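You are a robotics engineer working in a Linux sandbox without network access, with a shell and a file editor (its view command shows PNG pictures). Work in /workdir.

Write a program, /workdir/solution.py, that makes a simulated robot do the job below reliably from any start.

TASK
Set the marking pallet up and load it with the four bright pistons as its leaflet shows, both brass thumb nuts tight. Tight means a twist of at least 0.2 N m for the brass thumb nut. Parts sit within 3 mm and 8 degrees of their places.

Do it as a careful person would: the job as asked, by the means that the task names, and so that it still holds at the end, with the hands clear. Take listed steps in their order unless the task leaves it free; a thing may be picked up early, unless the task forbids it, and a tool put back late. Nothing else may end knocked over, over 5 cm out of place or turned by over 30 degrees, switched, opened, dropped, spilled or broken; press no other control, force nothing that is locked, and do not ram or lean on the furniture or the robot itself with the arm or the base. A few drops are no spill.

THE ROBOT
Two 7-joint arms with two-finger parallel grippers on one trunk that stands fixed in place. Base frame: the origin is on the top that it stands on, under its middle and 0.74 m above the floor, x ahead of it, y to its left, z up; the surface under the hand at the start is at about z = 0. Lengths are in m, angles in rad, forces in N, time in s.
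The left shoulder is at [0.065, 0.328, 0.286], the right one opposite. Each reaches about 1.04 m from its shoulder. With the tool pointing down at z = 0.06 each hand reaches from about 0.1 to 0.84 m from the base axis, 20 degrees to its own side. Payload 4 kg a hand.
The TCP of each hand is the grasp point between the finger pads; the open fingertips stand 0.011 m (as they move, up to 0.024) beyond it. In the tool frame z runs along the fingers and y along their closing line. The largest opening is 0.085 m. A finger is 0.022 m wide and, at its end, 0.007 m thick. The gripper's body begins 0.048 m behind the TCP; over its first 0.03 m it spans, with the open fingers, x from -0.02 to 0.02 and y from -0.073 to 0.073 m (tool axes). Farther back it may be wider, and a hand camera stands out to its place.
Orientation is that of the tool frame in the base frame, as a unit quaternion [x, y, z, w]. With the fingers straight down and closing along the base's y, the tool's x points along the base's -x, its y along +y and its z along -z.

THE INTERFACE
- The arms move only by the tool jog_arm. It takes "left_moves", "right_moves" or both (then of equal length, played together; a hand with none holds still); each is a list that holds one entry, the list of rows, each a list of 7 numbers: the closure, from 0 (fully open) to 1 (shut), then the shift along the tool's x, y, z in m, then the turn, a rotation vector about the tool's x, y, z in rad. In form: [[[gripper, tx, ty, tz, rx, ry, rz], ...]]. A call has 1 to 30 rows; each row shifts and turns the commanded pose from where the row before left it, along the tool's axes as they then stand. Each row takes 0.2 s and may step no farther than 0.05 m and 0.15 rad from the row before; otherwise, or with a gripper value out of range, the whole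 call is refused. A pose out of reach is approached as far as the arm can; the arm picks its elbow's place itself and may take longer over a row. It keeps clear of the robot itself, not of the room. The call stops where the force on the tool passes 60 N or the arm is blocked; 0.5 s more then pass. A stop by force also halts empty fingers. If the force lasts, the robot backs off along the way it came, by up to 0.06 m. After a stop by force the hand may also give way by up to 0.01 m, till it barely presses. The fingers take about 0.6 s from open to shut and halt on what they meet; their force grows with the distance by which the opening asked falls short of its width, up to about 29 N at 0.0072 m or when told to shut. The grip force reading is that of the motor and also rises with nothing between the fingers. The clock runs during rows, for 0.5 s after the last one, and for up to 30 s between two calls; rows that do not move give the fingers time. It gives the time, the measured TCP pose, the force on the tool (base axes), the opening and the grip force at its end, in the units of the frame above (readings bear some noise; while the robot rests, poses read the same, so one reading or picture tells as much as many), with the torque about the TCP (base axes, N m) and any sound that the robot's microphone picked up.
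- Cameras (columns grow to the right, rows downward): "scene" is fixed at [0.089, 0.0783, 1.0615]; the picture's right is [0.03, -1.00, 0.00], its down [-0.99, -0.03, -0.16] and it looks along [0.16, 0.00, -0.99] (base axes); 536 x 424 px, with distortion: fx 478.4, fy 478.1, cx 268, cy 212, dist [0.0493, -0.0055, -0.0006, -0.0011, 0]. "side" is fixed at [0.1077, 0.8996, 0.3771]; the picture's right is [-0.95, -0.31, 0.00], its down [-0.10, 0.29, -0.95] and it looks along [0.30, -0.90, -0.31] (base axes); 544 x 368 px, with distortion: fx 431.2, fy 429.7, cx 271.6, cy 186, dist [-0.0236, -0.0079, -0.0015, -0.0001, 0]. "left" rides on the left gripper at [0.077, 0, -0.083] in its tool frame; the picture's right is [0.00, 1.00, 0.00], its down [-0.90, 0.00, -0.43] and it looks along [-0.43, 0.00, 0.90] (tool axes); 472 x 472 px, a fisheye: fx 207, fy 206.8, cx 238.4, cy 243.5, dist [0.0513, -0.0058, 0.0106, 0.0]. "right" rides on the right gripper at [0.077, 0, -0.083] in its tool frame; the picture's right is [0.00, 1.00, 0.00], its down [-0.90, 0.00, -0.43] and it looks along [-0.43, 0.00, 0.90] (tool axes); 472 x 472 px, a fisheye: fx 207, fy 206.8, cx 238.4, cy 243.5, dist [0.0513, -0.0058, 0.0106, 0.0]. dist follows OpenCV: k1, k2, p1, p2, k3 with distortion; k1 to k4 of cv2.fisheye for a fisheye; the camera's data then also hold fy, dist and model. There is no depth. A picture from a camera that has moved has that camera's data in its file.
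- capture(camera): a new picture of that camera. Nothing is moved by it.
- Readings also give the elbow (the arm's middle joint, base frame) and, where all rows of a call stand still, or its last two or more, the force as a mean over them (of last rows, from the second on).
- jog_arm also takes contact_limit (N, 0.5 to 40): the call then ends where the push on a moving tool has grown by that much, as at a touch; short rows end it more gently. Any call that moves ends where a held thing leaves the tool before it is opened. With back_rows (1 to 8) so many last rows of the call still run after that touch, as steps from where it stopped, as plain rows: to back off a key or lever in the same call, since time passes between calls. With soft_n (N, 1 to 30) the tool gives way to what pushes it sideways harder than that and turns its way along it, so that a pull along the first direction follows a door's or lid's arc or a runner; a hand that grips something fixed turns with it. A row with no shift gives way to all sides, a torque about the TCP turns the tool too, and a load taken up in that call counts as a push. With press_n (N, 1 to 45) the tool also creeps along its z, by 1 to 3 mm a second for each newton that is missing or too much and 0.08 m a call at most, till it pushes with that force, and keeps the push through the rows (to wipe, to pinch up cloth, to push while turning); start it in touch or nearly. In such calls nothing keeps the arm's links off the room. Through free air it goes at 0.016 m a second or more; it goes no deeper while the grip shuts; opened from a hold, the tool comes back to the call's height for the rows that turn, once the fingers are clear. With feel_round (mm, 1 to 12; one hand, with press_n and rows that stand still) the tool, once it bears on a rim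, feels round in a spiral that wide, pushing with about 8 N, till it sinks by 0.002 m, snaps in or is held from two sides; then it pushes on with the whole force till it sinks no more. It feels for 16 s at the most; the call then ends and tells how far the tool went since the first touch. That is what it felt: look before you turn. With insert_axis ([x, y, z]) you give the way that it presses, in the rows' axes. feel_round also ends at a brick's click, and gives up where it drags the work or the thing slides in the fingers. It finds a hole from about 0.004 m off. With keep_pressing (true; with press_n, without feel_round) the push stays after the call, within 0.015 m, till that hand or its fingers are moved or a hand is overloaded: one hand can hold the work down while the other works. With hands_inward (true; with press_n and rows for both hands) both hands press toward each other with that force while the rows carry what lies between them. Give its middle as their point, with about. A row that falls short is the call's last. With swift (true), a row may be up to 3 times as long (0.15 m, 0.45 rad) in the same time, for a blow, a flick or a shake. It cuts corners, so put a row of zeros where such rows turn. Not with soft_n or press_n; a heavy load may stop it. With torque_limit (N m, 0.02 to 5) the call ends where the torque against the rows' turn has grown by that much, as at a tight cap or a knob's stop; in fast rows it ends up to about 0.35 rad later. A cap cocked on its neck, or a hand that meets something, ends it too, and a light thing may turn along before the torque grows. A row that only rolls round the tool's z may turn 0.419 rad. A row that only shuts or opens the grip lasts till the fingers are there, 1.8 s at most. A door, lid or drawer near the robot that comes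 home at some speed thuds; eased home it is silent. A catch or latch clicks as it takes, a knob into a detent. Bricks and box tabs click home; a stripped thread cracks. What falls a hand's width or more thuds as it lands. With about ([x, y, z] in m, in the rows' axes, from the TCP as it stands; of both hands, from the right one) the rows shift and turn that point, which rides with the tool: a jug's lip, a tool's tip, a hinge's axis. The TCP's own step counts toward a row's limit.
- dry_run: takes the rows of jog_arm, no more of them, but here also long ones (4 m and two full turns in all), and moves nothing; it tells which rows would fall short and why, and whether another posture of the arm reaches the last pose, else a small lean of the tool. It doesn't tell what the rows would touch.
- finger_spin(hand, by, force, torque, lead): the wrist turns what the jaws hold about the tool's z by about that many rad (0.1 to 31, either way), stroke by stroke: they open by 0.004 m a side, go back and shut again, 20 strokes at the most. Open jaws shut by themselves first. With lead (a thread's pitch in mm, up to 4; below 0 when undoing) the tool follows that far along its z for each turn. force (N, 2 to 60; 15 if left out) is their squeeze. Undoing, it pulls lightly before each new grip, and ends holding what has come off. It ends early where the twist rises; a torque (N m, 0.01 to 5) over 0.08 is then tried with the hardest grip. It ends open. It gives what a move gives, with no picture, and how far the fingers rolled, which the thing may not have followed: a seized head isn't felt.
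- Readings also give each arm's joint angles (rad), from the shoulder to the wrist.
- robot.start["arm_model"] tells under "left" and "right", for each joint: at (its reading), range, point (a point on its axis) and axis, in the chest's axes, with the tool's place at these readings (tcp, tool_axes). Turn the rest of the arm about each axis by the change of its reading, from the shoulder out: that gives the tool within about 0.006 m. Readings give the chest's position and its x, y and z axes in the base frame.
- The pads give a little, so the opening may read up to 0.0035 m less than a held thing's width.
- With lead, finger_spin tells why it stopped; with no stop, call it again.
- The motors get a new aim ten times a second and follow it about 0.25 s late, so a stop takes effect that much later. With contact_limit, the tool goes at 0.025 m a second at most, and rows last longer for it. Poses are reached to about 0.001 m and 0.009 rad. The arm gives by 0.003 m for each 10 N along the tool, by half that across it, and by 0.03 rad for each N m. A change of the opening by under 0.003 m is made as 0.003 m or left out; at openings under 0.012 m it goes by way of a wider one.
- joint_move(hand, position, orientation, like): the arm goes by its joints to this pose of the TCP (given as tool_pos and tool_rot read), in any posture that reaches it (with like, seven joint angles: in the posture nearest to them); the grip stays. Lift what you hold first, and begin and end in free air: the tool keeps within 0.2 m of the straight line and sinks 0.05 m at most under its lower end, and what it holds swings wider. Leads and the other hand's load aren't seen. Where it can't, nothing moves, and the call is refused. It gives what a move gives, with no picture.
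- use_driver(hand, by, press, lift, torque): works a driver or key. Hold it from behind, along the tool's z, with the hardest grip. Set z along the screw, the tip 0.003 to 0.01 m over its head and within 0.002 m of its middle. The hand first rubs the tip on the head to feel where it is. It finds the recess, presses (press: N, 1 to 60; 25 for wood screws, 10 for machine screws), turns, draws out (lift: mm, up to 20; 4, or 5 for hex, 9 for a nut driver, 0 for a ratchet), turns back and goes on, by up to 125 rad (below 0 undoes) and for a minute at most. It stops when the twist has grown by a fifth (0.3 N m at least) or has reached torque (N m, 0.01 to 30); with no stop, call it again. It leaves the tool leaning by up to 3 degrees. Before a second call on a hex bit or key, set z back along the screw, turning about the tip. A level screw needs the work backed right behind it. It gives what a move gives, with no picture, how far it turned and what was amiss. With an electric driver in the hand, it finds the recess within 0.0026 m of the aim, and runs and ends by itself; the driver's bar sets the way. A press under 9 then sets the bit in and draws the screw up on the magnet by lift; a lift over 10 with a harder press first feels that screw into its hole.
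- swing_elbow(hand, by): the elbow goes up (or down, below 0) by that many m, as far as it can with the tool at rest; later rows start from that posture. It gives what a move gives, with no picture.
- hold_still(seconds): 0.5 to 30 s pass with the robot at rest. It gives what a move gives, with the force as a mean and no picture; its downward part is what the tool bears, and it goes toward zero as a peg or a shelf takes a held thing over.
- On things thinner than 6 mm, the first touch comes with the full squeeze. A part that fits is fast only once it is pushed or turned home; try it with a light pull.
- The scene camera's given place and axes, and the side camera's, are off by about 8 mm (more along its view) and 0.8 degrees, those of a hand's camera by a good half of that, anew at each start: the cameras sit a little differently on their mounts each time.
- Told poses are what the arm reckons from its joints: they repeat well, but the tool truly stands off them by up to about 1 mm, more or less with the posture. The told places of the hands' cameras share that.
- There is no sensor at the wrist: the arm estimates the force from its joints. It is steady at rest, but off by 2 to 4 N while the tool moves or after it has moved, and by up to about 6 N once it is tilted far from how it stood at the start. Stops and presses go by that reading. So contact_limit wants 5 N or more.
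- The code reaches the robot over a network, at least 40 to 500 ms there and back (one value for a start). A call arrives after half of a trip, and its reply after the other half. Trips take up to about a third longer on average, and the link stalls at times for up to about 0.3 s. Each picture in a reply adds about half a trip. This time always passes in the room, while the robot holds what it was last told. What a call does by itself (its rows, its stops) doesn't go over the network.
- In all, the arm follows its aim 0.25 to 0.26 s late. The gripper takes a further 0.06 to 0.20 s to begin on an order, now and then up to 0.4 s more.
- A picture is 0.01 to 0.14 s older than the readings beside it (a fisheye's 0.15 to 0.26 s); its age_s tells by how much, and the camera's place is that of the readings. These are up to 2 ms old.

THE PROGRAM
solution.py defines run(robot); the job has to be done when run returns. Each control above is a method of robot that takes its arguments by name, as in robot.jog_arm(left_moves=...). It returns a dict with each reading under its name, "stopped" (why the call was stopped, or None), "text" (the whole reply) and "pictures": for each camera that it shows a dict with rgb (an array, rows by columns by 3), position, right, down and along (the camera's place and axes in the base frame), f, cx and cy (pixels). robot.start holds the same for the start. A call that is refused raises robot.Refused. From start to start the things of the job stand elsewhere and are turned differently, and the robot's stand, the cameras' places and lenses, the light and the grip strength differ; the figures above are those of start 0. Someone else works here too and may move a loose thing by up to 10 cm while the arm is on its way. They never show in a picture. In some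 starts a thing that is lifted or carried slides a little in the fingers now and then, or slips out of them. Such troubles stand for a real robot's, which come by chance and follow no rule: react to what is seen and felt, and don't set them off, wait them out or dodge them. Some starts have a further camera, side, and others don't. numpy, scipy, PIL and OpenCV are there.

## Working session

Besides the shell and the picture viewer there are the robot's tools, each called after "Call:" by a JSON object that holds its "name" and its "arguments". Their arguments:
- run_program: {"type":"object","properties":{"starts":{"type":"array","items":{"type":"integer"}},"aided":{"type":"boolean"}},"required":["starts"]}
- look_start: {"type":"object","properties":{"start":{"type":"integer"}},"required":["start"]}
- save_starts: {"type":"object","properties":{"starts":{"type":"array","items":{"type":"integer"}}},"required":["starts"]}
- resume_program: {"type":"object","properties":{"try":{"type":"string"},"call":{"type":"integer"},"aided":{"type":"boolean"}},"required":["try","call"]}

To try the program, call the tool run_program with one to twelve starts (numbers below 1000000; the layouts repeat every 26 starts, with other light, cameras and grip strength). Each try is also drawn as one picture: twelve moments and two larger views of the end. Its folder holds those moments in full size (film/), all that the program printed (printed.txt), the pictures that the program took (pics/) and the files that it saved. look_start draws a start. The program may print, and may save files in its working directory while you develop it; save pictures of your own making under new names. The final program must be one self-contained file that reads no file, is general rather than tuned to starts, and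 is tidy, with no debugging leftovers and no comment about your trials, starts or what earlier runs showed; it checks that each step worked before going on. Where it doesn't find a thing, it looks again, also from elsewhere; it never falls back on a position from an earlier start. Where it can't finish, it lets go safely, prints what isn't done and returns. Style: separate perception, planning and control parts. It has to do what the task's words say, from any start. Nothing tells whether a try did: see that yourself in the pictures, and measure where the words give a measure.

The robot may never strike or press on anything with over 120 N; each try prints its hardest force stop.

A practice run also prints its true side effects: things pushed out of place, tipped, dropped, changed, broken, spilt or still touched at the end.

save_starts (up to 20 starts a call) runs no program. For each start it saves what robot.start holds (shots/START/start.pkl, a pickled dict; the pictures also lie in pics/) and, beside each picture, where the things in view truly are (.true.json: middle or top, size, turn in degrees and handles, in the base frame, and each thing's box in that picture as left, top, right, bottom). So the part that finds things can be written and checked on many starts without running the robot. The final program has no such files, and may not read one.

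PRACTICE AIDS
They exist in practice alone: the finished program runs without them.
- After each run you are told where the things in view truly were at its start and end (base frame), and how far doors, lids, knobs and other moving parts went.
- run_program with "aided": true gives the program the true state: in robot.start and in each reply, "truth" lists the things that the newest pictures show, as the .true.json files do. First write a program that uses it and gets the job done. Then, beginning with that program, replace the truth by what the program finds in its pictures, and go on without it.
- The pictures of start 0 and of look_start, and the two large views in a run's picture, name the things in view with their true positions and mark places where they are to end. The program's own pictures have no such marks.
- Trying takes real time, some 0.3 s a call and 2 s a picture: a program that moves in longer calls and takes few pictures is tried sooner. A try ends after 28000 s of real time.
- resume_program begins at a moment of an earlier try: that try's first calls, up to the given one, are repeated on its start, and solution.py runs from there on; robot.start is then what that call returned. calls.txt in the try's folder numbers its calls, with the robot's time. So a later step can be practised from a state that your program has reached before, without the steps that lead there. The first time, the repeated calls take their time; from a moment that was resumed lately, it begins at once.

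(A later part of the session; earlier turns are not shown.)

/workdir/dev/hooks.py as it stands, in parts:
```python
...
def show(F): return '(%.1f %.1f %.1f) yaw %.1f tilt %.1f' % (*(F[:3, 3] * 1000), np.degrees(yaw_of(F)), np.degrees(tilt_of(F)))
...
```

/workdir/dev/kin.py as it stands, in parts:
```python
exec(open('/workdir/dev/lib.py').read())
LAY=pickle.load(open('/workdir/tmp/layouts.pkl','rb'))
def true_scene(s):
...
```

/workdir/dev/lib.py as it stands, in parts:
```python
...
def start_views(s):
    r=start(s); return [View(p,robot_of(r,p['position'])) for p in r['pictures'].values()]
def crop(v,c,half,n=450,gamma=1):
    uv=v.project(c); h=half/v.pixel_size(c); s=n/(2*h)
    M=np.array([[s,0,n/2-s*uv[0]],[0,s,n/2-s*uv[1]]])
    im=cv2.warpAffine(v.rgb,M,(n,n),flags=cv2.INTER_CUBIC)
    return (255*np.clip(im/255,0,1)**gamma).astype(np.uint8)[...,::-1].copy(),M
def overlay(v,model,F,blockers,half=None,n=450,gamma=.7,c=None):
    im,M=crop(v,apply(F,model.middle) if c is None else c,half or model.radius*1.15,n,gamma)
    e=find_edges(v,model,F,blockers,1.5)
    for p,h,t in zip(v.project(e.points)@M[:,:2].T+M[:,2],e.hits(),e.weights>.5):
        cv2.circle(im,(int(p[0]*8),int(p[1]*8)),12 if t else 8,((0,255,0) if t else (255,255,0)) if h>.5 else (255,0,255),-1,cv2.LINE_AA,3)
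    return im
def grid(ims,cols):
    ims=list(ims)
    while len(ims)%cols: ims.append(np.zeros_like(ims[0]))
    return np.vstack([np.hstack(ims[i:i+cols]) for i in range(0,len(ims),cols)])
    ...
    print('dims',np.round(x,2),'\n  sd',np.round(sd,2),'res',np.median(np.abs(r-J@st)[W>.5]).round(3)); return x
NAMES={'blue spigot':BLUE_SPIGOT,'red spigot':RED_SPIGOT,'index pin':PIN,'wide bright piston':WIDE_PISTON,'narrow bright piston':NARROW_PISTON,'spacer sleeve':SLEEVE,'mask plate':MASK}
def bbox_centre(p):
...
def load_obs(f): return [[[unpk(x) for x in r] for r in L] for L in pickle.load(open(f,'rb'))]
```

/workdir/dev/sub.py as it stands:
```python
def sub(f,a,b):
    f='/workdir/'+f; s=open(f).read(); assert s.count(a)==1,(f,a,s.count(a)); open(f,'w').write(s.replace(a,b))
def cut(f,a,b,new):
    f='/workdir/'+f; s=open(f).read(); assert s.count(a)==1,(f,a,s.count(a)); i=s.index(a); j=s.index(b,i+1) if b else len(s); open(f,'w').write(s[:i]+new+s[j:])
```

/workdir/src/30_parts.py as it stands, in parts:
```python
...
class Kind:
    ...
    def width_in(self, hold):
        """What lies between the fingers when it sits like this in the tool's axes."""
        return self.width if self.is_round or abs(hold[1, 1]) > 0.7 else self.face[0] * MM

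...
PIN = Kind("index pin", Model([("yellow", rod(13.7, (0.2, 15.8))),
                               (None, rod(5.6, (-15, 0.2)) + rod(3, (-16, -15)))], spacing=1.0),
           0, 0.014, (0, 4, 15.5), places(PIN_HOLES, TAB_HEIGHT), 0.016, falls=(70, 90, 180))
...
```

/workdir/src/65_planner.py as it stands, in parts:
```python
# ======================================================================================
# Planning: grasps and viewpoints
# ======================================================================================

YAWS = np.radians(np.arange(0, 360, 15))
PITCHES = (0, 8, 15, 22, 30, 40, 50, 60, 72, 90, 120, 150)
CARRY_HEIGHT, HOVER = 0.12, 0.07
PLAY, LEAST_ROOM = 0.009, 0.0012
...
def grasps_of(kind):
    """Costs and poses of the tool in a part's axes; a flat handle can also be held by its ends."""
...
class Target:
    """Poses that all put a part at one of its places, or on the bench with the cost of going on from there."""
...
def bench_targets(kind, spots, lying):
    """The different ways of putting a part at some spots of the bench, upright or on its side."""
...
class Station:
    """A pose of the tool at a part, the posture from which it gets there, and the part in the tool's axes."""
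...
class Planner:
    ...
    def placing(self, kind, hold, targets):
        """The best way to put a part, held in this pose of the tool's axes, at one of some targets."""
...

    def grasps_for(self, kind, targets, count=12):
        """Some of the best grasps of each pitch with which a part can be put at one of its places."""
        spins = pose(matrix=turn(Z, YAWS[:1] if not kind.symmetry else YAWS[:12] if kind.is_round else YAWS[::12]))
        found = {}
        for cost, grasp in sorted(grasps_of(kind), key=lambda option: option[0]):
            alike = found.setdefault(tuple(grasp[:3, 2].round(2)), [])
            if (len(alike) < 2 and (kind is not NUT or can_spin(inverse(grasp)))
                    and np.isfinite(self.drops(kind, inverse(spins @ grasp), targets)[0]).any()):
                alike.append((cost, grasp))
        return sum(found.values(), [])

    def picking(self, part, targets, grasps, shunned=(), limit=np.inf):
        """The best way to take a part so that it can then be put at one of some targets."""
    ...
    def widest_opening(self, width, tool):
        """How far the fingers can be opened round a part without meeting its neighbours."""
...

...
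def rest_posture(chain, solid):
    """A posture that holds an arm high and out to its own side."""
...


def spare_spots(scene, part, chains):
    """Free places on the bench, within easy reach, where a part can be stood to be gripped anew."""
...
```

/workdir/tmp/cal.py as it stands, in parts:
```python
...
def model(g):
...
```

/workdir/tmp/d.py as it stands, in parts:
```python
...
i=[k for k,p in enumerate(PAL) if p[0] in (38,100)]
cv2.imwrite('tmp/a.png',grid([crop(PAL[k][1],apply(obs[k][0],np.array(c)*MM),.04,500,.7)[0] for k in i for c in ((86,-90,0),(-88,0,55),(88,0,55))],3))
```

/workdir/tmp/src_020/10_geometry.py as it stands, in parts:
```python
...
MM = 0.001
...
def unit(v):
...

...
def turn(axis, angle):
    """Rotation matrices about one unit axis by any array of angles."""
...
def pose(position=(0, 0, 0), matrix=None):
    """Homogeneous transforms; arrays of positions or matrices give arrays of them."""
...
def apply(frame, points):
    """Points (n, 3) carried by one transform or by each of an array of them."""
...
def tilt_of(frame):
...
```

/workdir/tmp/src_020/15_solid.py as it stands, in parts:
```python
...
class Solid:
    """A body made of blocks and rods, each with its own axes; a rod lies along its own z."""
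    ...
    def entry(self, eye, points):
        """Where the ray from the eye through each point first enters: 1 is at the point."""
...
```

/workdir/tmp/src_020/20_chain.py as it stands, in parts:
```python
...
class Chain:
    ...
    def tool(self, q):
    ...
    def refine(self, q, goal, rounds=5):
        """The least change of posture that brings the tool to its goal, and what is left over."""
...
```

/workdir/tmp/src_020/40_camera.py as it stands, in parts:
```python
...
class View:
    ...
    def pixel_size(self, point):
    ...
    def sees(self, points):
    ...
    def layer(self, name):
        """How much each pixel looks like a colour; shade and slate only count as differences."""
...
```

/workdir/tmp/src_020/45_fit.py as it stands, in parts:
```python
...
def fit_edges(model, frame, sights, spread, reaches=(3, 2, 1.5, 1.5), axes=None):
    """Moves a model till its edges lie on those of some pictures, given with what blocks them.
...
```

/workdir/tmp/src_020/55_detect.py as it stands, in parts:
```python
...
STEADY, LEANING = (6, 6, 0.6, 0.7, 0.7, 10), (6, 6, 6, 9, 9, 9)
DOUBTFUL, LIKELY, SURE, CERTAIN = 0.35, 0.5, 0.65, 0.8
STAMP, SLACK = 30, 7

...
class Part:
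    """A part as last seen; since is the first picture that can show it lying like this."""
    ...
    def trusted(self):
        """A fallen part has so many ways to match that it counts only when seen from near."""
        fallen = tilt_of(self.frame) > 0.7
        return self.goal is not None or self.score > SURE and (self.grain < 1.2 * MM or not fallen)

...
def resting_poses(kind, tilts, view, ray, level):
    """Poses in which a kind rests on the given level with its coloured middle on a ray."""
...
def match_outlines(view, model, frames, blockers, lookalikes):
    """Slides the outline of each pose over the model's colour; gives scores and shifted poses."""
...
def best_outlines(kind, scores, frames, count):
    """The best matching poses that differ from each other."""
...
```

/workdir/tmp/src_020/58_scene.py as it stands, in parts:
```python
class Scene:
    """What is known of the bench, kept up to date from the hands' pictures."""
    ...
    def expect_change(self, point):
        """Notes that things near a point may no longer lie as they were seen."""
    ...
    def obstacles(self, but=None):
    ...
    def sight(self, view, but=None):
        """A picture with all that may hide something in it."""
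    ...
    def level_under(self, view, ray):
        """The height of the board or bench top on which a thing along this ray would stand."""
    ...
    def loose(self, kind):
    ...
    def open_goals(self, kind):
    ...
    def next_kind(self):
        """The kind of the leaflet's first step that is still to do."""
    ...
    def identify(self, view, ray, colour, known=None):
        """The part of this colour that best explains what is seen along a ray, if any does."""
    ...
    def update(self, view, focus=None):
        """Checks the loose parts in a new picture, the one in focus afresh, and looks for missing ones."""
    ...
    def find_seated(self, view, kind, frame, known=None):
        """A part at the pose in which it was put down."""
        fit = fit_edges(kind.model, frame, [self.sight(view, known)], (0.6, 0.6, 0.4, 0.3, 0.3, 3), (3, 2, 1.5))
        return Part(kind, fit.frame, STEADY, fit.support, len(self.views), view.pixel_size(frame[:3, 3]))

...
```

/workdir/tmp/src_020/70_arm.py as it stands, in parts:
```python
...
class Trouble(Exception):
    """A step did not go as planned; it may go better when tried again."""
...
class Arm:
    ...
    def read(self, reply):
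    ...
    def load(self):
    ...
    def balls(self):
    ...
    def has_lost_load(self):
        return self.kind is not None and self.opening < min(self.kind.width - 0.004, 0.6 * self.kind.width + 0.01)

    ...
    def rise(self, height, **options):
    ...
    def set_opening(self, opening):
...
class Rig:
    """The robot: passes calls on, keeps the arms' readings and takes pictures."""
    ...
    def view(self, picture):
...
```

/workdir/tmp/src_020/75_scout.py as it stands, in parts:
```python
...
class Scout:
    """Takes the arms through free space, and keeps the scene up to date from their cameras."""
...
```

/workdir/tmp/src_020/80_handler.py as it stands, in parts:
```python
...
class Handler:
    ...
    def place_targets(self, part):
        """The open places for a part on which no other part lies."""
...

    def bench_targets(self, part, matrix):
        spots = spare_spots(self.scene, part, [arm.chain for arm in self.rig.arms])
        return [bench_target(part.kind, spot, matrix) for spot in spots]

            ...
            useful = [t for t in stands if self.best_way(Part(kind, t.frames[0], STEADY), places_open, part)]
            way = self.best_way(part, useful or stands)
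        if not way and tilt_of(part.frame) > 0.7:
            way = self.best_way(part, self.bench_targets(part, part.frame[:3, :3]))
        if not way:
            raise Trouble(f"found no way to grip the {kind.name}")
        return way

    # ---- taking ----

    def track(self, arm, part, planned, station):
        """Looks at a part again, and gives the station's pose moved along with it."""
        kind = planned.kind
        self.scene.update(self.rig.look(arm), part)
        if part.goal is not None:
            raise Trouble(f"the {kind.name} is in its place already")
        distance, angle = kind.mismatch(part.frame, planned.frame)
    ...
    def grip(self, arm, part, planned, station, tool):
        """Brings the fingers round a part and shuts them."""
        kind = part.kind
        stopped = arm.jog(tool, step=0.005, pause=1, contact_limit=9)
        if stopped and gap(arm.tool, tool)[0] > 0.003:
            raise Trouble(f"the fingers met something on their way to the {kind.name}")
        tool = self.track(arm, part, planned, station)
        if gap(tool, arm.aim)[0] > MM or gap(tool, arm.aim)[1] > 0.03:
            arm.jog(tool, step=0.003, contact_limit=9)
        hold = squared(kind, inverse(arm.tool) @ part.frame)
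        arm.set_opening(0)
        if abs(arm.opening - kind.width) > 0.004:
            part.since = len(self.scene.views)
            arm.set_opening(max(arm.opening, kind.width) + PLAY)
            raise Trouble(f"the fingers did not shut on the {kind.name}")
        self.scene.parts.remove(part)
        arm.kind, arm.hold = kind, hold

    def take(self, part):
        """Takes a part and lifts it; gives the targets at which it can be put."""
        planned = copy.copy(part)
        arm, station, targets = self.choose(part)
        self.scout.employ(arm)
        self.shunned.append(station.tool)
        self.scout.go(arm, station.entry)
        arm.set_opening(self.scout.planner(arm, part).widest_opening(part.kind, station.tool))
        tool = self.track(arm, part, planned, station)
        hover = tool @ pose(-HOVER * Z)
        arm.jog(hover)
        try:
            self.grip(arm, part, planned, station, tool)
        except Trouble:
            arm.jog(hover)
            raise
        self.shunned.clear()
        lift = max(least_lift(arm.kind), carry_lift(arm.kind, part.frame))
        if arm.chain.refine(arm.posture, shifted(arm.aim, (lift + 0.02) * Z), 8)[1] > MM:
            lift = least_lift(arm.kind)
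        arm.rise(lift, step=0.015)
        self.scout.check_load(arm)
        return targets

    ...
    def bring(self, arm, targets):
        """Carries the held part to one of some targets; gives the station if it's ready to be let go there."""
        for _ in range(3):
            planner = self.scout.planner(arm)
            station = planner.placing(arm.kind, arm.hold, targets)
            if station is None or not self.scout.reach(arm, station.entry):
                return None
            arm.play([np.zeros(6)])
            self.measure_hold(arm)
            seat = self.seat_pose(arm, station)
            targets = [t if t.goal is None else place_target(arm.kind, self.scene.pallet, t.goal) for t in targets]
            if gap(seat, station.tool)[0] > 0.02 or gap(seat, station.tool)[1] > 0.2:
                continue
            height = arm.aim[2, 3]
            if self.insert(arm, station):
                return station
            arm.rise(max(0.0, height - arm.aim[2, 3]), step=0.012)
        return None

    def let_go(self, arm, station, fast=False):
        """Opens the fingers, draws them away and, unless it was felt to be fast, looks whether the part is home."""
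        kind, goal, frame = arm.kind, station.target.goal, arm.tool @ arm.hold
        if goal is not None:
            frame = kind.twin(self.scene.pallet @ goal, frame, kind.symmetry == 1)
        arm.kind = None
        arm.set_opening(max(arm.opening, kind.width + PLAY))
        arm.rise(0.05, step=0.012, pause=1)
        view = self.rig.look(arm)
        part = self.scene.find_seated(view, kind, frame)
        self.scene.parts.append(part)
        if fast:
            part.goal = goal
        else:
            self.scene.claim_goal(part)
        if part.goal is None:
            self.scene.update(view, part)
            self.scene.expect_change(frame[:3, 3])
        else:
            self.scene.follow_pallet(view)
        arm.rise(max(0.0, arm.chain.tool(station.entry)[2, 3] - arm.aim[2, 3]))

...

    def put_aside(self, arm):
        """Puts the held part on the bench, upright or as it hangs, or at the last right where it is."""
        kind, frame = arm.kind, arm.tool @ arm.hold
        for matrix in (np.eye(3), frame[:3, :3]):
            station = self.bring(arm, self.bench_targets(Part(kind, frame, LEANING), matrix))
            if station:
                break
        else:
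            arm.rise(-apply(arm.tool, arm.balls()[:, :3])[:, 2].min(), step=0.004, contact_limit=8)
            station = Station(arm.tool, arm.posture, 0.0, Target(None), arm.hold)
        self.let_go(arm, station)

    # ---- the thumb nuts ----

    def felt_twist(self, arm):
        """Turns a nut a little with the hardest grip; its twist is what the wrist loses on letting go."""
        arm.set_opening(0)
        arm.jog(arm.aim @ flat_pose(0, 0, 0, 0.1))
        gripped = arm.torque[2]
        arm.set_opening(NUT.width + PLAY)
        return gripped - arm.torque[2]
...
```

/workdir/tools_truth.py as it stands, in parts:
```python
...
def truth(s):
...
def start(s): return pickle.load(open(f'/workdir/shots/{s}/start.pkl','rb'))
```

```bash
cd /workdir && cat > tmp/e.py <<'EOF'
exec(open('dev/sub.py').read())
H='src/80_handler.py'
sub('src/65_planner.py',"def grasps_for(self, kind, targets, count=12):","def grasps_for(self, kind, targets):")
cut(H,'    def bench_targets(self, part, matrix):','    # ---- taking ----','''    def bench_targets(self, part):
        """Ways of putting a part down on the bench; on its side only if it doesn't stand upright now."""
        kind, spots = part.kind, spare_spots(self.scene, part, [arm.chain for arm in self.rig.arms])
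        may_lie = 90 in kind.falls and tilt_of(part.frame) > FALLEN
        return bench_targets(kind, spots, False) + bench_targets(kind, spots * may_lie, True)

    def stopovers(self, part, places_open):
        """Bench targets from which a part can go on to its place; for a fallen one any will do in the end."""
        kind, targets = part.kind, self.bench_targets(part)
        for target in targets:
            target.cost = 30 + 10 * tilt_of(target.frames[0]) if tilt_of(part.frame) > FALLEN else np.inf
        for arm in self.rig.arms:
            planner, extra = self.scout.planner(arm, part), REGRASP + ARM_CHANGE * (arm is not self.scout.arm)
            grasps = planner.grasps_for(kind, places_open)
            for target in targets:
                standing = Part(kind, target.frames[0], STEADY)
                station = planner.picking(standing, places_open, grasps, limit=target.cost - extra)
                target.cost = station.cost + extra if station else target.cost
        return [target for target in targets if np.isfinite(target.cost)]

    def best_way(self, part, targets, best=None):
        """The cost, arm and grasp that bring a part to one of some targets, unless a better way is known."""
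        for arm in sorted(self.rig.arms, key=lambda arm: arm is not self.scout.arm) if targets else ():
            extra = ARM_CHANGE * (arm is not self.scout.arm)
            station = self.scout.planner(arm, part).picking(
                part, targets, grasps_of(part.kind), self.shunned, best[0] - extra if best else np.inf)
            best = (station.cost + extra, arm, station, targets) if station else best
        return best

    def choose(self, part):
        """How to take a part: to its place if that can well be done, else to where it can be gripped anew."""
        places_open = self.place_targets(part)
        way = self.best_way(part, places_open)
        if places_open and (not way or way[0] > AWKWARD):
            way = self.best_way(part, self.stopovers(part, places_open), way)
        if not way:
            self.scene.expect_change(self.scene.pallet[:3, 3])
            raise Trouble(f"found no way to bring the {part.kind.name} to its place")
        return way[1:]

''')
sub(H,'''# ======================================================================================


class Handler:''','''# ======================================================================================

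REGRASP, ARM_CHANGE, AWKWARD = 2.0, 3.0, 8.0


class Handler:''')
sub(H,'''        if abs(arm.opening - kind.width) > 0.004:
            part.since = len(self.scene.views)
            arm.set_opening(max(arm.opening, kind.width) + PLAY)''','''        if abs(arm.opening - kind.width_in(hold)) > 0.004:
            part.since = len(self.scene.views)
            arm.set_opening(max(arm.opening, kind.width_in(hold)) + PLAY)''')
sub(H,"widest_opening(part.kind, station.tool)","widest_opening(part.kind.width_in(station.hold), station.tool)")
sub(H,"arm.set_opening(max(arm.opening, kind.width + PLAY))","arm.set_opening(max(arm.opening, kind.width_in(arm.hold) + PLAY))")
cut(H,'    def put_aside(self, arm):','    # ---- the thumb nuts','''    def put_aside(self, arm):
        """Puts the held part on a free spot of the bench, or failing that right where it is."""
        station = self.bring(arm, self.bench_targets(Part(arm.kind, arm.tool @ arm.hold, LEANING)))
        if station is None:
            arm.rise(-apply(arm.tool, arm.balls()[:, :3])[:, 2].min(), step=0.004, contact_limit=8)
            station = Station(arm.tool, arm.posture, 0.0, Target(None), arm.hold)
        self.let_go(arm, station)

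''')
sub(H,"station = planner.placing(arm.kind, arm.hold, targets)","station = planner.placing(arm.kind, arm.hold, targets) if targets else None")
sub('src/70_arm.py','''        return self.kind is not None and self.opening < min(self.kind.width - 0.004, 0.6 * self.kind.width + 0.01)''','''        width = self.kind.width_in(self.hold) if self.kind else 0.0
        return self.opening < min(width - 0.004, 0.6 * width + 0.01)''')
sub('src/55_detect.py',"STAMP, SLACK = 30, 7","STAMP, SLACK, FALLEN = 30, 7, 0.7")
sub('src/55_detect.py',"fallen = tilt_of(self.frame) > 0.7","fallen = tilt_of(self.frame) > FALLEN")
sub('src/58_scene.py',"return Part(kind, fit.frame, STEADY, fit.support, len(self.views), view.pixel_size(frame[:3, 3]))",
"spread = STEADY if tilt_of(frame) < 0.1 else LEANING\n        return Part(kind, fit.frame, spread, fit.support, len(self.views), view.pixel_size(frame[:3, 3]))")
EOF
python3 tmp/e.py && cat > dev/plan.py <<'EOF'
"""python3 dev/plan.py s1 s2 ...: plans the whole job on the true scene"""
exec(open('/workdir/dev/kin.py').read())
class R0:
    def __init__(s,n): s.start=start(n)
def fake(s):
    sc=true_scene(s); scout=Scout.__new__(Scout); scout.rig=Rig(R0(s)); scout.scene=sc
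    sp=sc.ground.spots; sc.ground.bare[...,0]=(sp[...,1]<sc.bench_end)&(sp[...,1]>sc.bench_end-.8)&(sp[...,0]<.6)
    for a in scout.rig.arms: a.rest=a.posture=rest_posture(a.chain,sc.obstacles()+scout.rig.stand)
    scout.arm=scout.rig.arms[0]
    return sc,scout,Handler(scout)
def plan_job(s):
    sc,scout,h=fake(s); out=[]; t0=time.time()
    for _ in range(30):
        k=sc.next_kind()
        if not k: break
        if not sc.loose(k): out.append(k.name[:3]+':none'); sc.parts.append(Part(k,sc.pallet@sc.open_goals(k)[0],STEADY,1,goal=sc.open_goals(k)[0])); continue
        p=sc.loose(k)[0]; t=time.time()
        try: arm,st,T=h.choose(p)
        except Trouble as e: out.append(k.name[:3]+':FAIL'); p.goal=sc.open_goals(k)[0]; p.frame=sc.pallet@p.goal; continue
        scout.arm=arm; d=scout.planner(arm,p).placing(k,st.hold,T); arm.posture=d.entry
        p.frame=d.tool@d.hold; p.goal=d.target.goal
        out.append('%s:%s%.1f/p%.0f%s%s%s'%(k.name[:3],arm.side[0],st.cost,180-np.degrees(tilt_of(st.hold)),'x'*int(k.width_in(st.hold)!=k.width),'' if p.goal is not None else '>'+show(p.frame),'(%.0fs)'%(time.time()-t) if time.time()-t>4 else ''))
    print(s,' '.join(out),'%.0fs'%(time.time()-t0),flush=True)
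if __name__=='__main__' and len(sys.argv)>1:
    for s in sys.argv[1:]: plan_job(int(s))
EOF
(OMP_NUM_THREADS=1 python3 dev/plan.py 6 4 > tmp/k1.txt 2>&1 &  OMP_NUM_THREADS=1 python3 dev/plan.py 25 19 > tmp/k2.txt 2>&1; wait); cat tmp/k1.txt tmp/k2.txt
```

```text
6 blu:l2.3/p15 blu:l3.1/p8 red:l1.9/p0 red:l4.8/p15x(5s) ind:l0.7/p0 ind:l0.6/p0 ind:l1.7/p15(5s) ind:l2.6/p22(6s) wid:l2.3/p30 wid:l1.2/p15 nar:l4.3/p30(8s) nar:l3.6/p30 key:l5.3/p40(4s) spa:l0.4/p0 spa:l0.8/p15 mas:l1.2/p8 thu:l0.5/p0 thu:l1.3/p8 52s
Traceback (most recent call last):
  File "/workdir/dev/plan.py", line 25, in <module>
    for s in sys.argv[1:]: plan_job(int(s))
                           ~~~~~~~~^^^^^^^^
  File "/workdir/dev/plan.py", line 18, in plan_job
    try: arm,st,T=h.choose(p)
                  ~~~~~~~~^^^
  File "/workdir/src/80_handler.py", line 57, in choose
    way = self.best_way(part, self.stopovers(part, places_open), way)
                              ~~~~~~~~~~~~~~^^^^^^^^^^^^^^^^^^^
  File "/workdir/src/80_handler.py", line 31, in stopovers
    kind, targets = part.kind, self.bench_targets(part)
                               ~~~~~~~~~~~~~~~~~~^^^^^^
  File "/workdir/src/80_handler.py", line 27, in bench_targets
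    return bench_targets(kind, spots, False) + bench_targets(kind, spots * may_lie, True)
                                                                   ~~~~~~^~~~~~~~~
TypeError: can't multiply sequence by non-int of type 'numpy.bool'
25 blu:l1.3/p8 blu:l1.9/p0 red:l0.9/p0 red:l1.2/p8 ind:l0.9/p0 ind:l1.0/p0 ind:l0.9/p8 ind:l6.8/p60 wid:l2.5/p22(7s) wid:l0.9/p15 nar:l2.1/p30 nar:l1.8/p15(5s) key:l1.0/p8 spa:l0.4/p0 spa:l0.8/p15 mas:l0.4/p0 thu:l0.6/p0 thu:l1.2/p8 32s
19 blu:l0.9/p0 blu:l0.8/p0 red:l1.1/p8 red:l0.9/p0 ind:l7.0/p40 ind:l0.7/p0 ind:l2.6/p30(5s) ind:l1.8/p15 wid:l2.6/p30 wid:l0.7/p8 nar:l1.2/p15 nar:l2.1/p30 key:l1.7/p15 spa:l0.4/p0 spa:l0.4/p0 mas:l0.4/p0 thu:l0.5/p0 thu:l0.5/p0 24s
```

```bash
cd /workdir && sed -i 's/bench_targets(kind, spots \* may_lie, True)/bench_targets(kind, spots if may_lie else [], True)/' src/80_handler.py && (OMP_NUM_THREADS=1 python3 dev/plan.py 4 > tmp/k1.txt 2>&1 &) ; cat > tmp/t.py <<'EOF'
exec(open('dev/lib.py').read())
rows=load_obs('tmp/pin4.pkl')[0]
ims=[];ims2=[]
for (n,F),v,b in rows:
    c=np.array([.526,.468,.007]) if n<260 else np.array([.296,.024,.007])
    if v.sees(c) and v.pixel_size(c)<.0016 and b.entry(v.eye,c)>1:
        im,M=crop(v,c,.035,200,.8); cv2.putText(im,'%d %.2f'%(n,v.pixel_size(c)*1000),(3,14),0,.5,(255,255,255)); ims.append(im)
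        g=cv2.warpAffine(v.layer('wood'),M,(200,200)); y=cv2.warpAffine(v.layer('yellow'),M,(200,200)); gr=cv2.warpAffine(v.layer('grey'),M,(200,200))
        ims2.append((np.dstack([gr,y,g])*255).astype(np.uint8))
print(len(ims))
cv2.imwrite('tmp/a.png',grid(ims[:14]+[0*ims[0]]*max(0,14-len(ims))+ims2[:14],7))
print([t for t in truth(4) if t['name']=='index pin'])
EOF
python3 tmp/t.py
```

```text
13
[{'name': 'index pin', 'centre': [0.524, 0.468, 0.008], 'size': [0.014, 0.014, 0.032], 'yaw': -122.0, 'tilt': 70, 'foot_top_z': [-0.007, 0.022], 'box': [213, 236, 219, 247]}, {'name': 'index pin', 'centre': [0.349, 0.623, 0.016], 'size': [0.014, 0.014, 0.032], 'yaw': -109.0, 'tilt': 0, 'foot_top_z': [0.0, 0.032], 'box': [282, 162, 290, 170]}, {'name': 'index pin', 'centre': [0.177, 0.52, 0.016], 'size': [0.014, 0.014, 0.032], 'yaw': -73.0, 'tilt': 0, 'foot_top_z': [0.0, 0.032], 'box': [232, 77, 239, 86]}, {'name': 'index pin', 'centre': [0.29, 0.642, 0.016], 'size': [0.014, 0.014, 0.032], 'yaw': -129.0, 'tilt': 0, 'foot_top_z': [0.0, 0.032], 'box': [292, 135, 301, 142]}]
```

View /workdir/tmp/a.png

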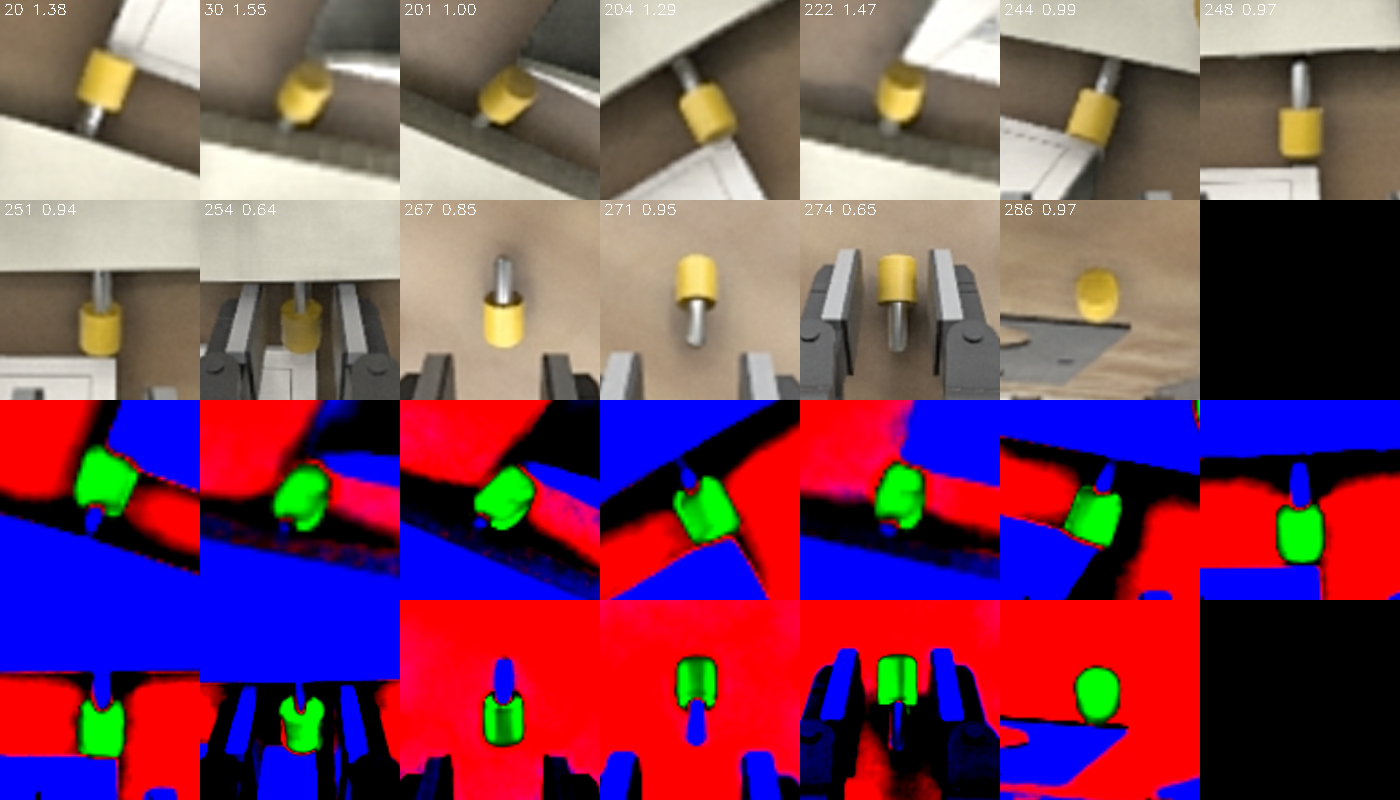

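```bash
cd /workdir && cat tmp/k1.txt; cat > tmp/t.py <<'EOF'
exec(open('dev/lib.py').read())
rows=load_obs('tmp/pin4.pkl')[0]
st=pickle.load(open(sorted(glob.glob('runs/020_start4/state_*'))[3],'rb'))
def mk():
    sc=Scene(); vars(sc).update(st['scene']); return sc
def desc(p):
    a=p.frame[:3,2]; return '%s (%.0f %.0f %.0f) tilt %.0f dir %.0f sc %.2f'%(p.kind.name[:5],*(p.middle*1000),np.degrees(tilt_of(p.frame)),np.degrees(np.arctan2(a[1],a[0])),p.score)
sc=mk(); sc2=mk()
for (n,F),v,b in rows:
    v.blockers=b
    c=np.array([.525,.468,.008]) if n<260 else np.array([.296,.024,.007])
    if n==267: sc.views=[]
    sc.views.append(v); sc2.views=[v]
    if v.sees(c) and v.pixel_size(c)<.0022 and b.entry(v.eye,c)>1:
        t=time.time(); p=sc.identify(v,unit(c-v.eye),'yellow'); t=time.time()-t
        q=sc2.identify(v,unit(c-v.eye),'yellow')
        print(n,'%.2f'%(v.pixel_size(c)*1000),p and desc(p),' | single ',q and desc(q),'%.1fs'%t)
EOF
python3 tmp/t.py
```

```text
20 1.37 index (532 468 10) tilt 72 dir -5 sc 0.80  | single  index (532 468 9) tilt 74 dir -5 sc 0.78 0.4s
23 1.70 index (516 470 28) tilt 0 dir 88 sc 0.72  | single  index (516 470 28) tilt 0 dir 90 sc 0.72 0.6s
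30 1.55 index (532 468 10) tilt 74 dir -4 sc 0.79  | single  index (531 468 9) tilt 73 dir -3 sc 0.75 0.6s
62 1.66 index (512 468 24) tilt 0 dir -3 sc 0.76  | single  index (513 468 24) tilt 0 dir -2 sc 0.77 0.6s
129 1.75 index (532 470 11) tilt 68 dir 21 sc 0.67  | single  index (532 470 11) tilt 68 dir 21 sc 0.67 0.8s
201 1.00 index (532 468 10) tilt 74 dir -4 sc 0.79  | single  index (530 467 8) tilt 76 dir -3 sc 0.73 0.5s
204 1.29 index (529 468 24) tilt 0 dir 83 sc 0.60  | single  index (529 468 24) tilt 0 dir 83 sc 0.60 0.4s
207 1.65 index (530 468 18) tilt 45 dir 167 sc 0.74  | single  index (530 468 18) tilt 45 dir 167 sc 0.74 0.6s
222 1.46 index (538 469 24) tilt 0 dir 1 sc 0.81  | single  index (539 469 24) tilt 0 dir -91 sc 0.81 0.2s
244 0.98 index (532 468 11) tilt 70 dir -3 sc 0.86  | single  index (532 468 10) tilt 70 dir -2 sc 0.78 0.6s
248 0.96 index (533 468 44) tilt 0 dir 110 sc 0.71  | single  index (533 468 44) tilt 0 dir 90 sc 0.70 0.7s
251 0.93 index (536 468 8) tilt 80 dir -3 sc 0.73  | single  index (536 468 8) tilt 80 dir -3 sc 0.73 0.7s
254 0.63 index (537 468 7) tilt 90 dir -3 sc 0.71  | single  index (537 468 7) tilt 93 dir -3 sc 0.67 0.6s
267 0.85 index (290 20 7) tilt 90 dir -150 sc 0.76  | single  index (290 20 7) tilt 90 dir -150 sc 0.76 0.1s
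271 0.95 index (291 20 7) tilt 89 dir -150 sc 0.74  | single  index (291 20 7) tilt 89 dir -150 sc 0.74 0.3s
274 0.65 index (291 20 7) tilt 90 dir -150 sc 0.81  | single  index (291 20 7) tilt 89 dir -150 sc 0.79 0.5s
286 0.97 index (291 20 8) tilt 91 dir -150 sc 0.93  | single  index (291 20 7) tilt 94 dir -149 sc 0.85 0.3s
```

```bash
cd /workdir && cat tmp/k1.txt; cat > tmp/t2.py <<'EOF'
exec(open('dev/lib.py').read())
rows=load_obs('tmp/pin4.pkl')[0]
st=pickle.load(open(sorted(glob.glob('runs/020_start4/state_*'))[3],'rb'))
sc=Scene(); vars(sc).update(st['scene'])
print(show(sc.leaflets[0]),show(sc.kit))
def lying(c,tilt,d): 
    R=turn(Z,np.radians(d))@turn(Y,np.radians(tilt)); return pose(np.array(c)*MM-R@PIN.model.middle,R)
ims=[]
for (n,F),v,b in rows:
    v.blockers=b
    G=lying((532,468,10.2),72,-3) if n<260 else lying((291,20,7),90,-150)
    c=apply(G,PIN.model.middle)
    if v.sees(c) and v.pixel_size(c)<.0017 and b.entry(v.eye,c)>1:
        s=sc.sight(v); f=fit_edges(PIN.model,G,[s],(1,1,1,1,1,1),(2,1.5))
        im=overlay(v,PIN.model,f.frame,s[1],half=.03,n=270); cv2.putText(im,'%d %.2f n%d'%(n,f.support,f.counts[0]),(3,14),0,.5,(255,255,255)); ims.append(im)
cv2.imwrite('tmp/a.png',grid(ims[:15],5))
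EOF
python3 tmp/t2.py
```

```text
4 blu:l0.5/p0 blu:l0.7/p0 red:l7.3/p50(6s) red:l2.8/p22 ind:FAIL ind:l0.8/p0 ind:l1.4/p8(5s) ind:l1.2/p8 wid:l0.5/p0 wid:l0.6/p8 nar:l2.7/p22(6s) nar:l0.5/p0 key:l0.7/p0 spa:l0.4/p0 spa:l0.3/p0 mas:l0.5/p0 thu:l0.5/p0 thu:l0.4/p0 41s
(544.0 266.9 0.0) yaw -0.1 tilt 0.0 (364.5 498.6 20.0) yaw 90.0 tilt 0.0
```

View /workdir/tmp/a.png

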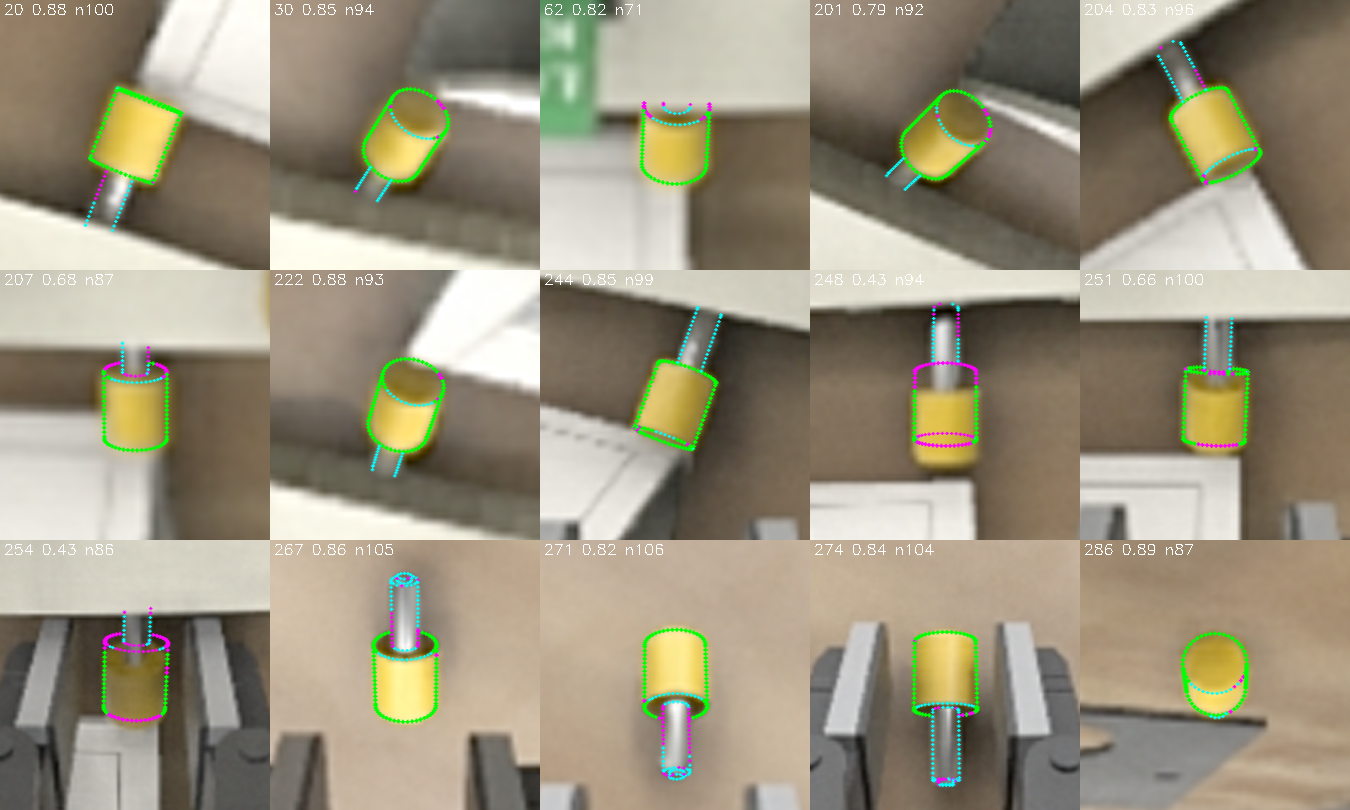

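```bash
cd /workdir && cat > tmp/t3.py <<'EOF'
exec(open('dev/lib.py').read())
rows=load_obs('tmp/pin4.pkl')[0]
st=pickle.load(open(sorted(glob.glob('runs/020_start4/state_*'))[3],'rb'))
sc=Scene(); vars(sc).update(st['scene'])
def desc(F):
    a=F[:3,2]; return '(%.0f %.0f %.0f) tilt %.0f dir %.0f'%(*(apply(F,PIN.model.middle)*1000),np.degrees(tilt_of(F)),np.degrees(np.arctan2(a[1],a[0])))
for (n,F),v,b in rows:
    v.blockers=b
    if n in (204,207,248):
        c=np.array([.532,.468,.010]) if n<248 else np.array([.536,.468,.007]); ray=unit(c-v.eye)
        print(n,sc.level_under(v,ray)); _,bl=sc.sight(v)
        for tilts in ((0,),PIN.falls):
            frames=np.concatenate([resting_poses(PIN,tilts,v,ray,l) for l in sc.level_under(v,ray)])
            for o,F in best_outlines(PIN,*match_outlines(v,PIN.model,frames,bl,Solid()),10):
                p=sc.refine(Part(PIN,F,STEADY if abs(F[2,2])>.999 else LEANING),v)
                print('  %.2f'%o,desc(F),'->',desc(p.frame),'%.2f'%p.score)
EOF
python3 tmp/t3.py
```

```text
204 [0.0]
  0.43 (533 470 24) tilt 0 dir 0 -> (534 468 24) tilt 0 dir 100 0.63
  0.56 (533 468 10) tilt 70 dir -90 -> (531 468 -13) tilt 88 dir -92 0.64
  0.56 (533 468 10) tilt 70 dir 90 -> (531 467 7) tilt 89 dir 90 0.61
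  0.54 (531 469 10) tilt 70 dir 120 -> (533 470 7) tilt 86 dir 118 0.52
  0.54 (531 469 10) tilt 70 dir -60 -> (532 468 8) tilt 84 dir -67 0.51
  0.52 (531 470 10) tilt 70 dir -30 -> (532 468 10) tilt 71 dir -2 0.84
  0.52 (532 467 10) tilt 70 dir 60 -> (530 469 7) tilt 88 dir 75 0.59
  0.52 (533 467 10) tilt 70 dir -120 -> (535 467 8) tilt 85 dir -102 0.41
  0.52 (531 470 10) tilt 70 dir -0 -> (532 468 10) tilt 71 dir -2 0.83
  0.52 (533 468 7) tilt 90 dir 75 -> (530 467 7) tilt 90 dir 91 0.53
  0.52 (533 468 7) tilt 90 dir -105 -> (531 467 -14) tilt 89 dir -92 0.59
207 [np.float64(0.020000000369642376), 0.0]
  0.56 (522 472 24) tilt 0 dir 0 -> (519 471 24) tilt 0 dir -106 0.72
  0.52 (506 477 44) tilt 0 dir 0 -> (504 476 44) tilt 0 dir 47 0.62
  0.62 (517 472 30) tilt 70 dir 90 -> (521 469 27) tilt 93 dir 79 0.63
  0.61 (517 473 30) tilt 70 dir 15 -> (531 468 16) tilt 54 dir 2 0.79
  0.61 (517 473 30) tilt 70 dir -165 -> (529 469 19) tilt 43 dir 166 0.82
  0.61 (533 467 10) tilt 70 dir -135 -> (536 464 10) tilt 72 dir -117 0.50
  0.61 (517 472 30) tilt 70 dir -120 -> (520 469 29) tilt 83 dir -100 0.54
  0.61 (517 474 30) tilt 70 dir -75 -> (517 473 33) tilt 63 dir -73 0.42
  0.61 (521 472 27) tilt 90 dir -105 -> (521 469 28) tilt 83 dir -100 0.50
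  0.61 (521 472 27) tilt 90 dir 75 -> (522 469 27) tilt 91 dir 80 0.61
  0.60 (533 468 10) tilt 70 dir 15 -> (541 465 3) tilt 56 dir 2 0.85
  0.60 (536 466 7) tilt 90 dir -150 -> (536 467 8) tilt 98 dir -125 0.58
248 [0.0]
  0.58 (537 468 24) tilt 0 dir 0 -> (535 468 24) tilt 0 dir 180 0.73
  0.75 (537 467 10) tilt 70 dir 180 -> (539 467 12) tilt 64 dir 177 0.75
  0.73 (538 467 10) tilt 70 dir -0 -> (537 468 7) tilt 89 dir -2 0.89
  0.65 (539 468 7) tilt 90 dir 165 -> (537 467 7) tilt 92 dir 179 0.88
  0.65 (539 468 7) tilt 90 dir -15 -> (537 468 7) tilt 89 dir -2 0.89
  0.64 (537 468 10) tilt 70 dir 150 -> (537 467 7) tilt 92 dir 179 0.88
  0.63 (537 467 10) tilt 70 dir -150 -> (539 467 11) tilt 68 dir 177 0.74
  0.63 (538 468 7) tilt 90 dir 15 -> (537 468 7) tilt 89 dir -2 0.89
  0.63 (538 468 7) tilt 90 dir -165 -> (537 467 7) tilt 92 dir 179 0.89
  0.63 (538 468 10) tilt 70 dir -30 -> (538 468 8) tilt 78 dir -13 0.54
  0.63 (536 467 7) tilt 90 dir -90 -> (536 467 7) tilt 93 dir -96 0.60
```

```bash
cd /workdir && grep -h "^     + " runs/020_start*/printed.txt | grep "piston\|sleeve" | awk '{print}' | sort -k3,3 -k2,2 | awk '$(NF-3)>0.6' | head -70; cat > tmp/t.py <<'EOF'
exec(open('dev/lib.py').read())
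ims=[]
for s,c in ((4,(.326,-.359,.03)),(6,(.232,-.16,.03)),(6,(.243,-.253,.03)),(6,(.164,-.013,.02))):
    V=start_views(s)
    for v in V:
        c=np.array(c)
        if v.sees(c) and v.pixel_size(c)<.003 and v.blockers.entry(v.eye,c)>1: ims.append(crop(v,c,.07,300,.8)[0])
cv2.imwrite('tmp/a.png',grid(ims,4))
EOF
python3 tmp/t.py
```

```text
     + narrow piston (-148.1 634.0 21.5) yaw 71.2 tilt 86.3 sc 0.67 gr 1.98 L
     + narrow piston (133.3 212.7 0.0) yaw -31.9 tilt 0.0 sc 0.96 gr 1.94 S
     + narrow piston (159.4 27.5 0.0) yaw -90.8 tilt 0.0 sc 0.92 gr 1.18 S
     + narrow piston (217.6 297.3 -0.0) yaw 79.8 tilt 0.0 sc 0.91 gr 1.84 S
     + narrow piston (223.0 209.4 0.0) yaw -83.7 tilt 0.0 sc 0.93 gr 1.24 S
     + narrow piston (272.3 134.7 -0.0) yaw 54.0 tilt 0.0 sc 0.93 gr 2.04 S
     + narrow piston (284.4 501.1 31.0) yaw 92.8 tilt 0.0 sc 0.85 gr 1.64 S
     + narrow piston (29.1 237.3 0.0) yaw 0.7 tilt 0.0 sc 0.80 gr 1.02 S
     + narrow piston (44.1 428.3 0.0) yaw -62.0 tilt 0.0 sc 0.75 gr 1.90 S
     + narrow piston (465.8 633.0 20.8) yaw -153.4 tilt 75.8 sc 0.72 gr 1.61 L
     + narrow piston (585.1 450.0 7.3) yaw -91.6 tilt 61.9 sc 0.64 gr 1.46 L
     + narrow piston (97.4 187.6 21.3) yaw 125.0 tilt 82.1 sc 0.69 gr 1.42 L
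     + wide piston (111.4 -72.7 -0.0) yaw 4.0 tilt 0.0 sc 0.87 gr 1.20 S
     + wide piston (133.7 195.2 -0.0) yaw 29.8 tilt 0.0 sc 0.90 gr 1.09 S
     + wide piston (150.1 182.1 -0.0) yaw -4.0 tilt 0.0 sc 0.92 gr 2.10 S
     + wide piston (154.2 148.2 0.0) yaw 32.0 tilt 0.0 sc 0.91 gr 1.55 S
     + wide piston (162.2 268.9 -0.0) yaw 49.9 tilt 0.0 sc 0.91 gr 1.87 S
     + wide piston (2.2 855.8 25.7) yaw 177.0 tilt 89.9 sc 0.69 gr 2.25 L
     + wide piston (207.3 28.6 -0.0) yaw -6.4 tilt 0.0 sc 0.98 gr 1.16 S
     + wide piston (231.9 -160.5 -0.0) yaw -79.9 tilt 0.0 sc 0.70 gr 1.87 S
     + wide piston (248.8 104.0 -0.0) yaw -60.0 tilt 0.0 sc 0.88 gr 1.90 S
     + wide piston (258.6 929.3 4.6) yaw 0.7 tilt 85.2 sc 0.61 gr 1.63 L
     + wide piston (326.3 -358.8 0.0) yaw -74.8 tilt 0.0 sc 0.70 gr 2.03 S
     + wide piston (603.4 336.7 6.5) yaw -86.9 tilt 64.2 sc 0.70 gr 2.05 L
     + spacer sleeve (165.1 380.7 18.0) yaw -3.1 tilt 0.0 sc 0.66 gr 0.98 S
     + spacer sleeve (186.2 -21.6 20.8) yaw -62.0 tilt 103.7 sc 0.62 gr 2.41 L
     + spacer sleeve (337.8 721.2 20.0) yaw 0.0 tilt 0.0 sc 0.79 gr 2.08 S
     + spacer sleeve (435.6 661.1 30.4) yaw 160.3 tilt 91.8 sc 0.79 gr 2.06 L
     + spacer sleeve (438.6 621.4 20.0) yaw -0.0 tilt 0.0 sc 0.80 gr 2.15 S
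     + spacer sleeve (439.4 522.7 20.0) yaw -0.0 tilt 0.0 sc 0.84 gr 2.08 S
     + spacer sleeve (443.0 575.3 20.0) yaw 0.0 tilt 0.0 sc 0.94 gr 1.78 S
     + spacer sleeve (52.7 636.4 20.6) yaw -145.6 tilt 69.5 sc 0.63 gr 2.40 L
```

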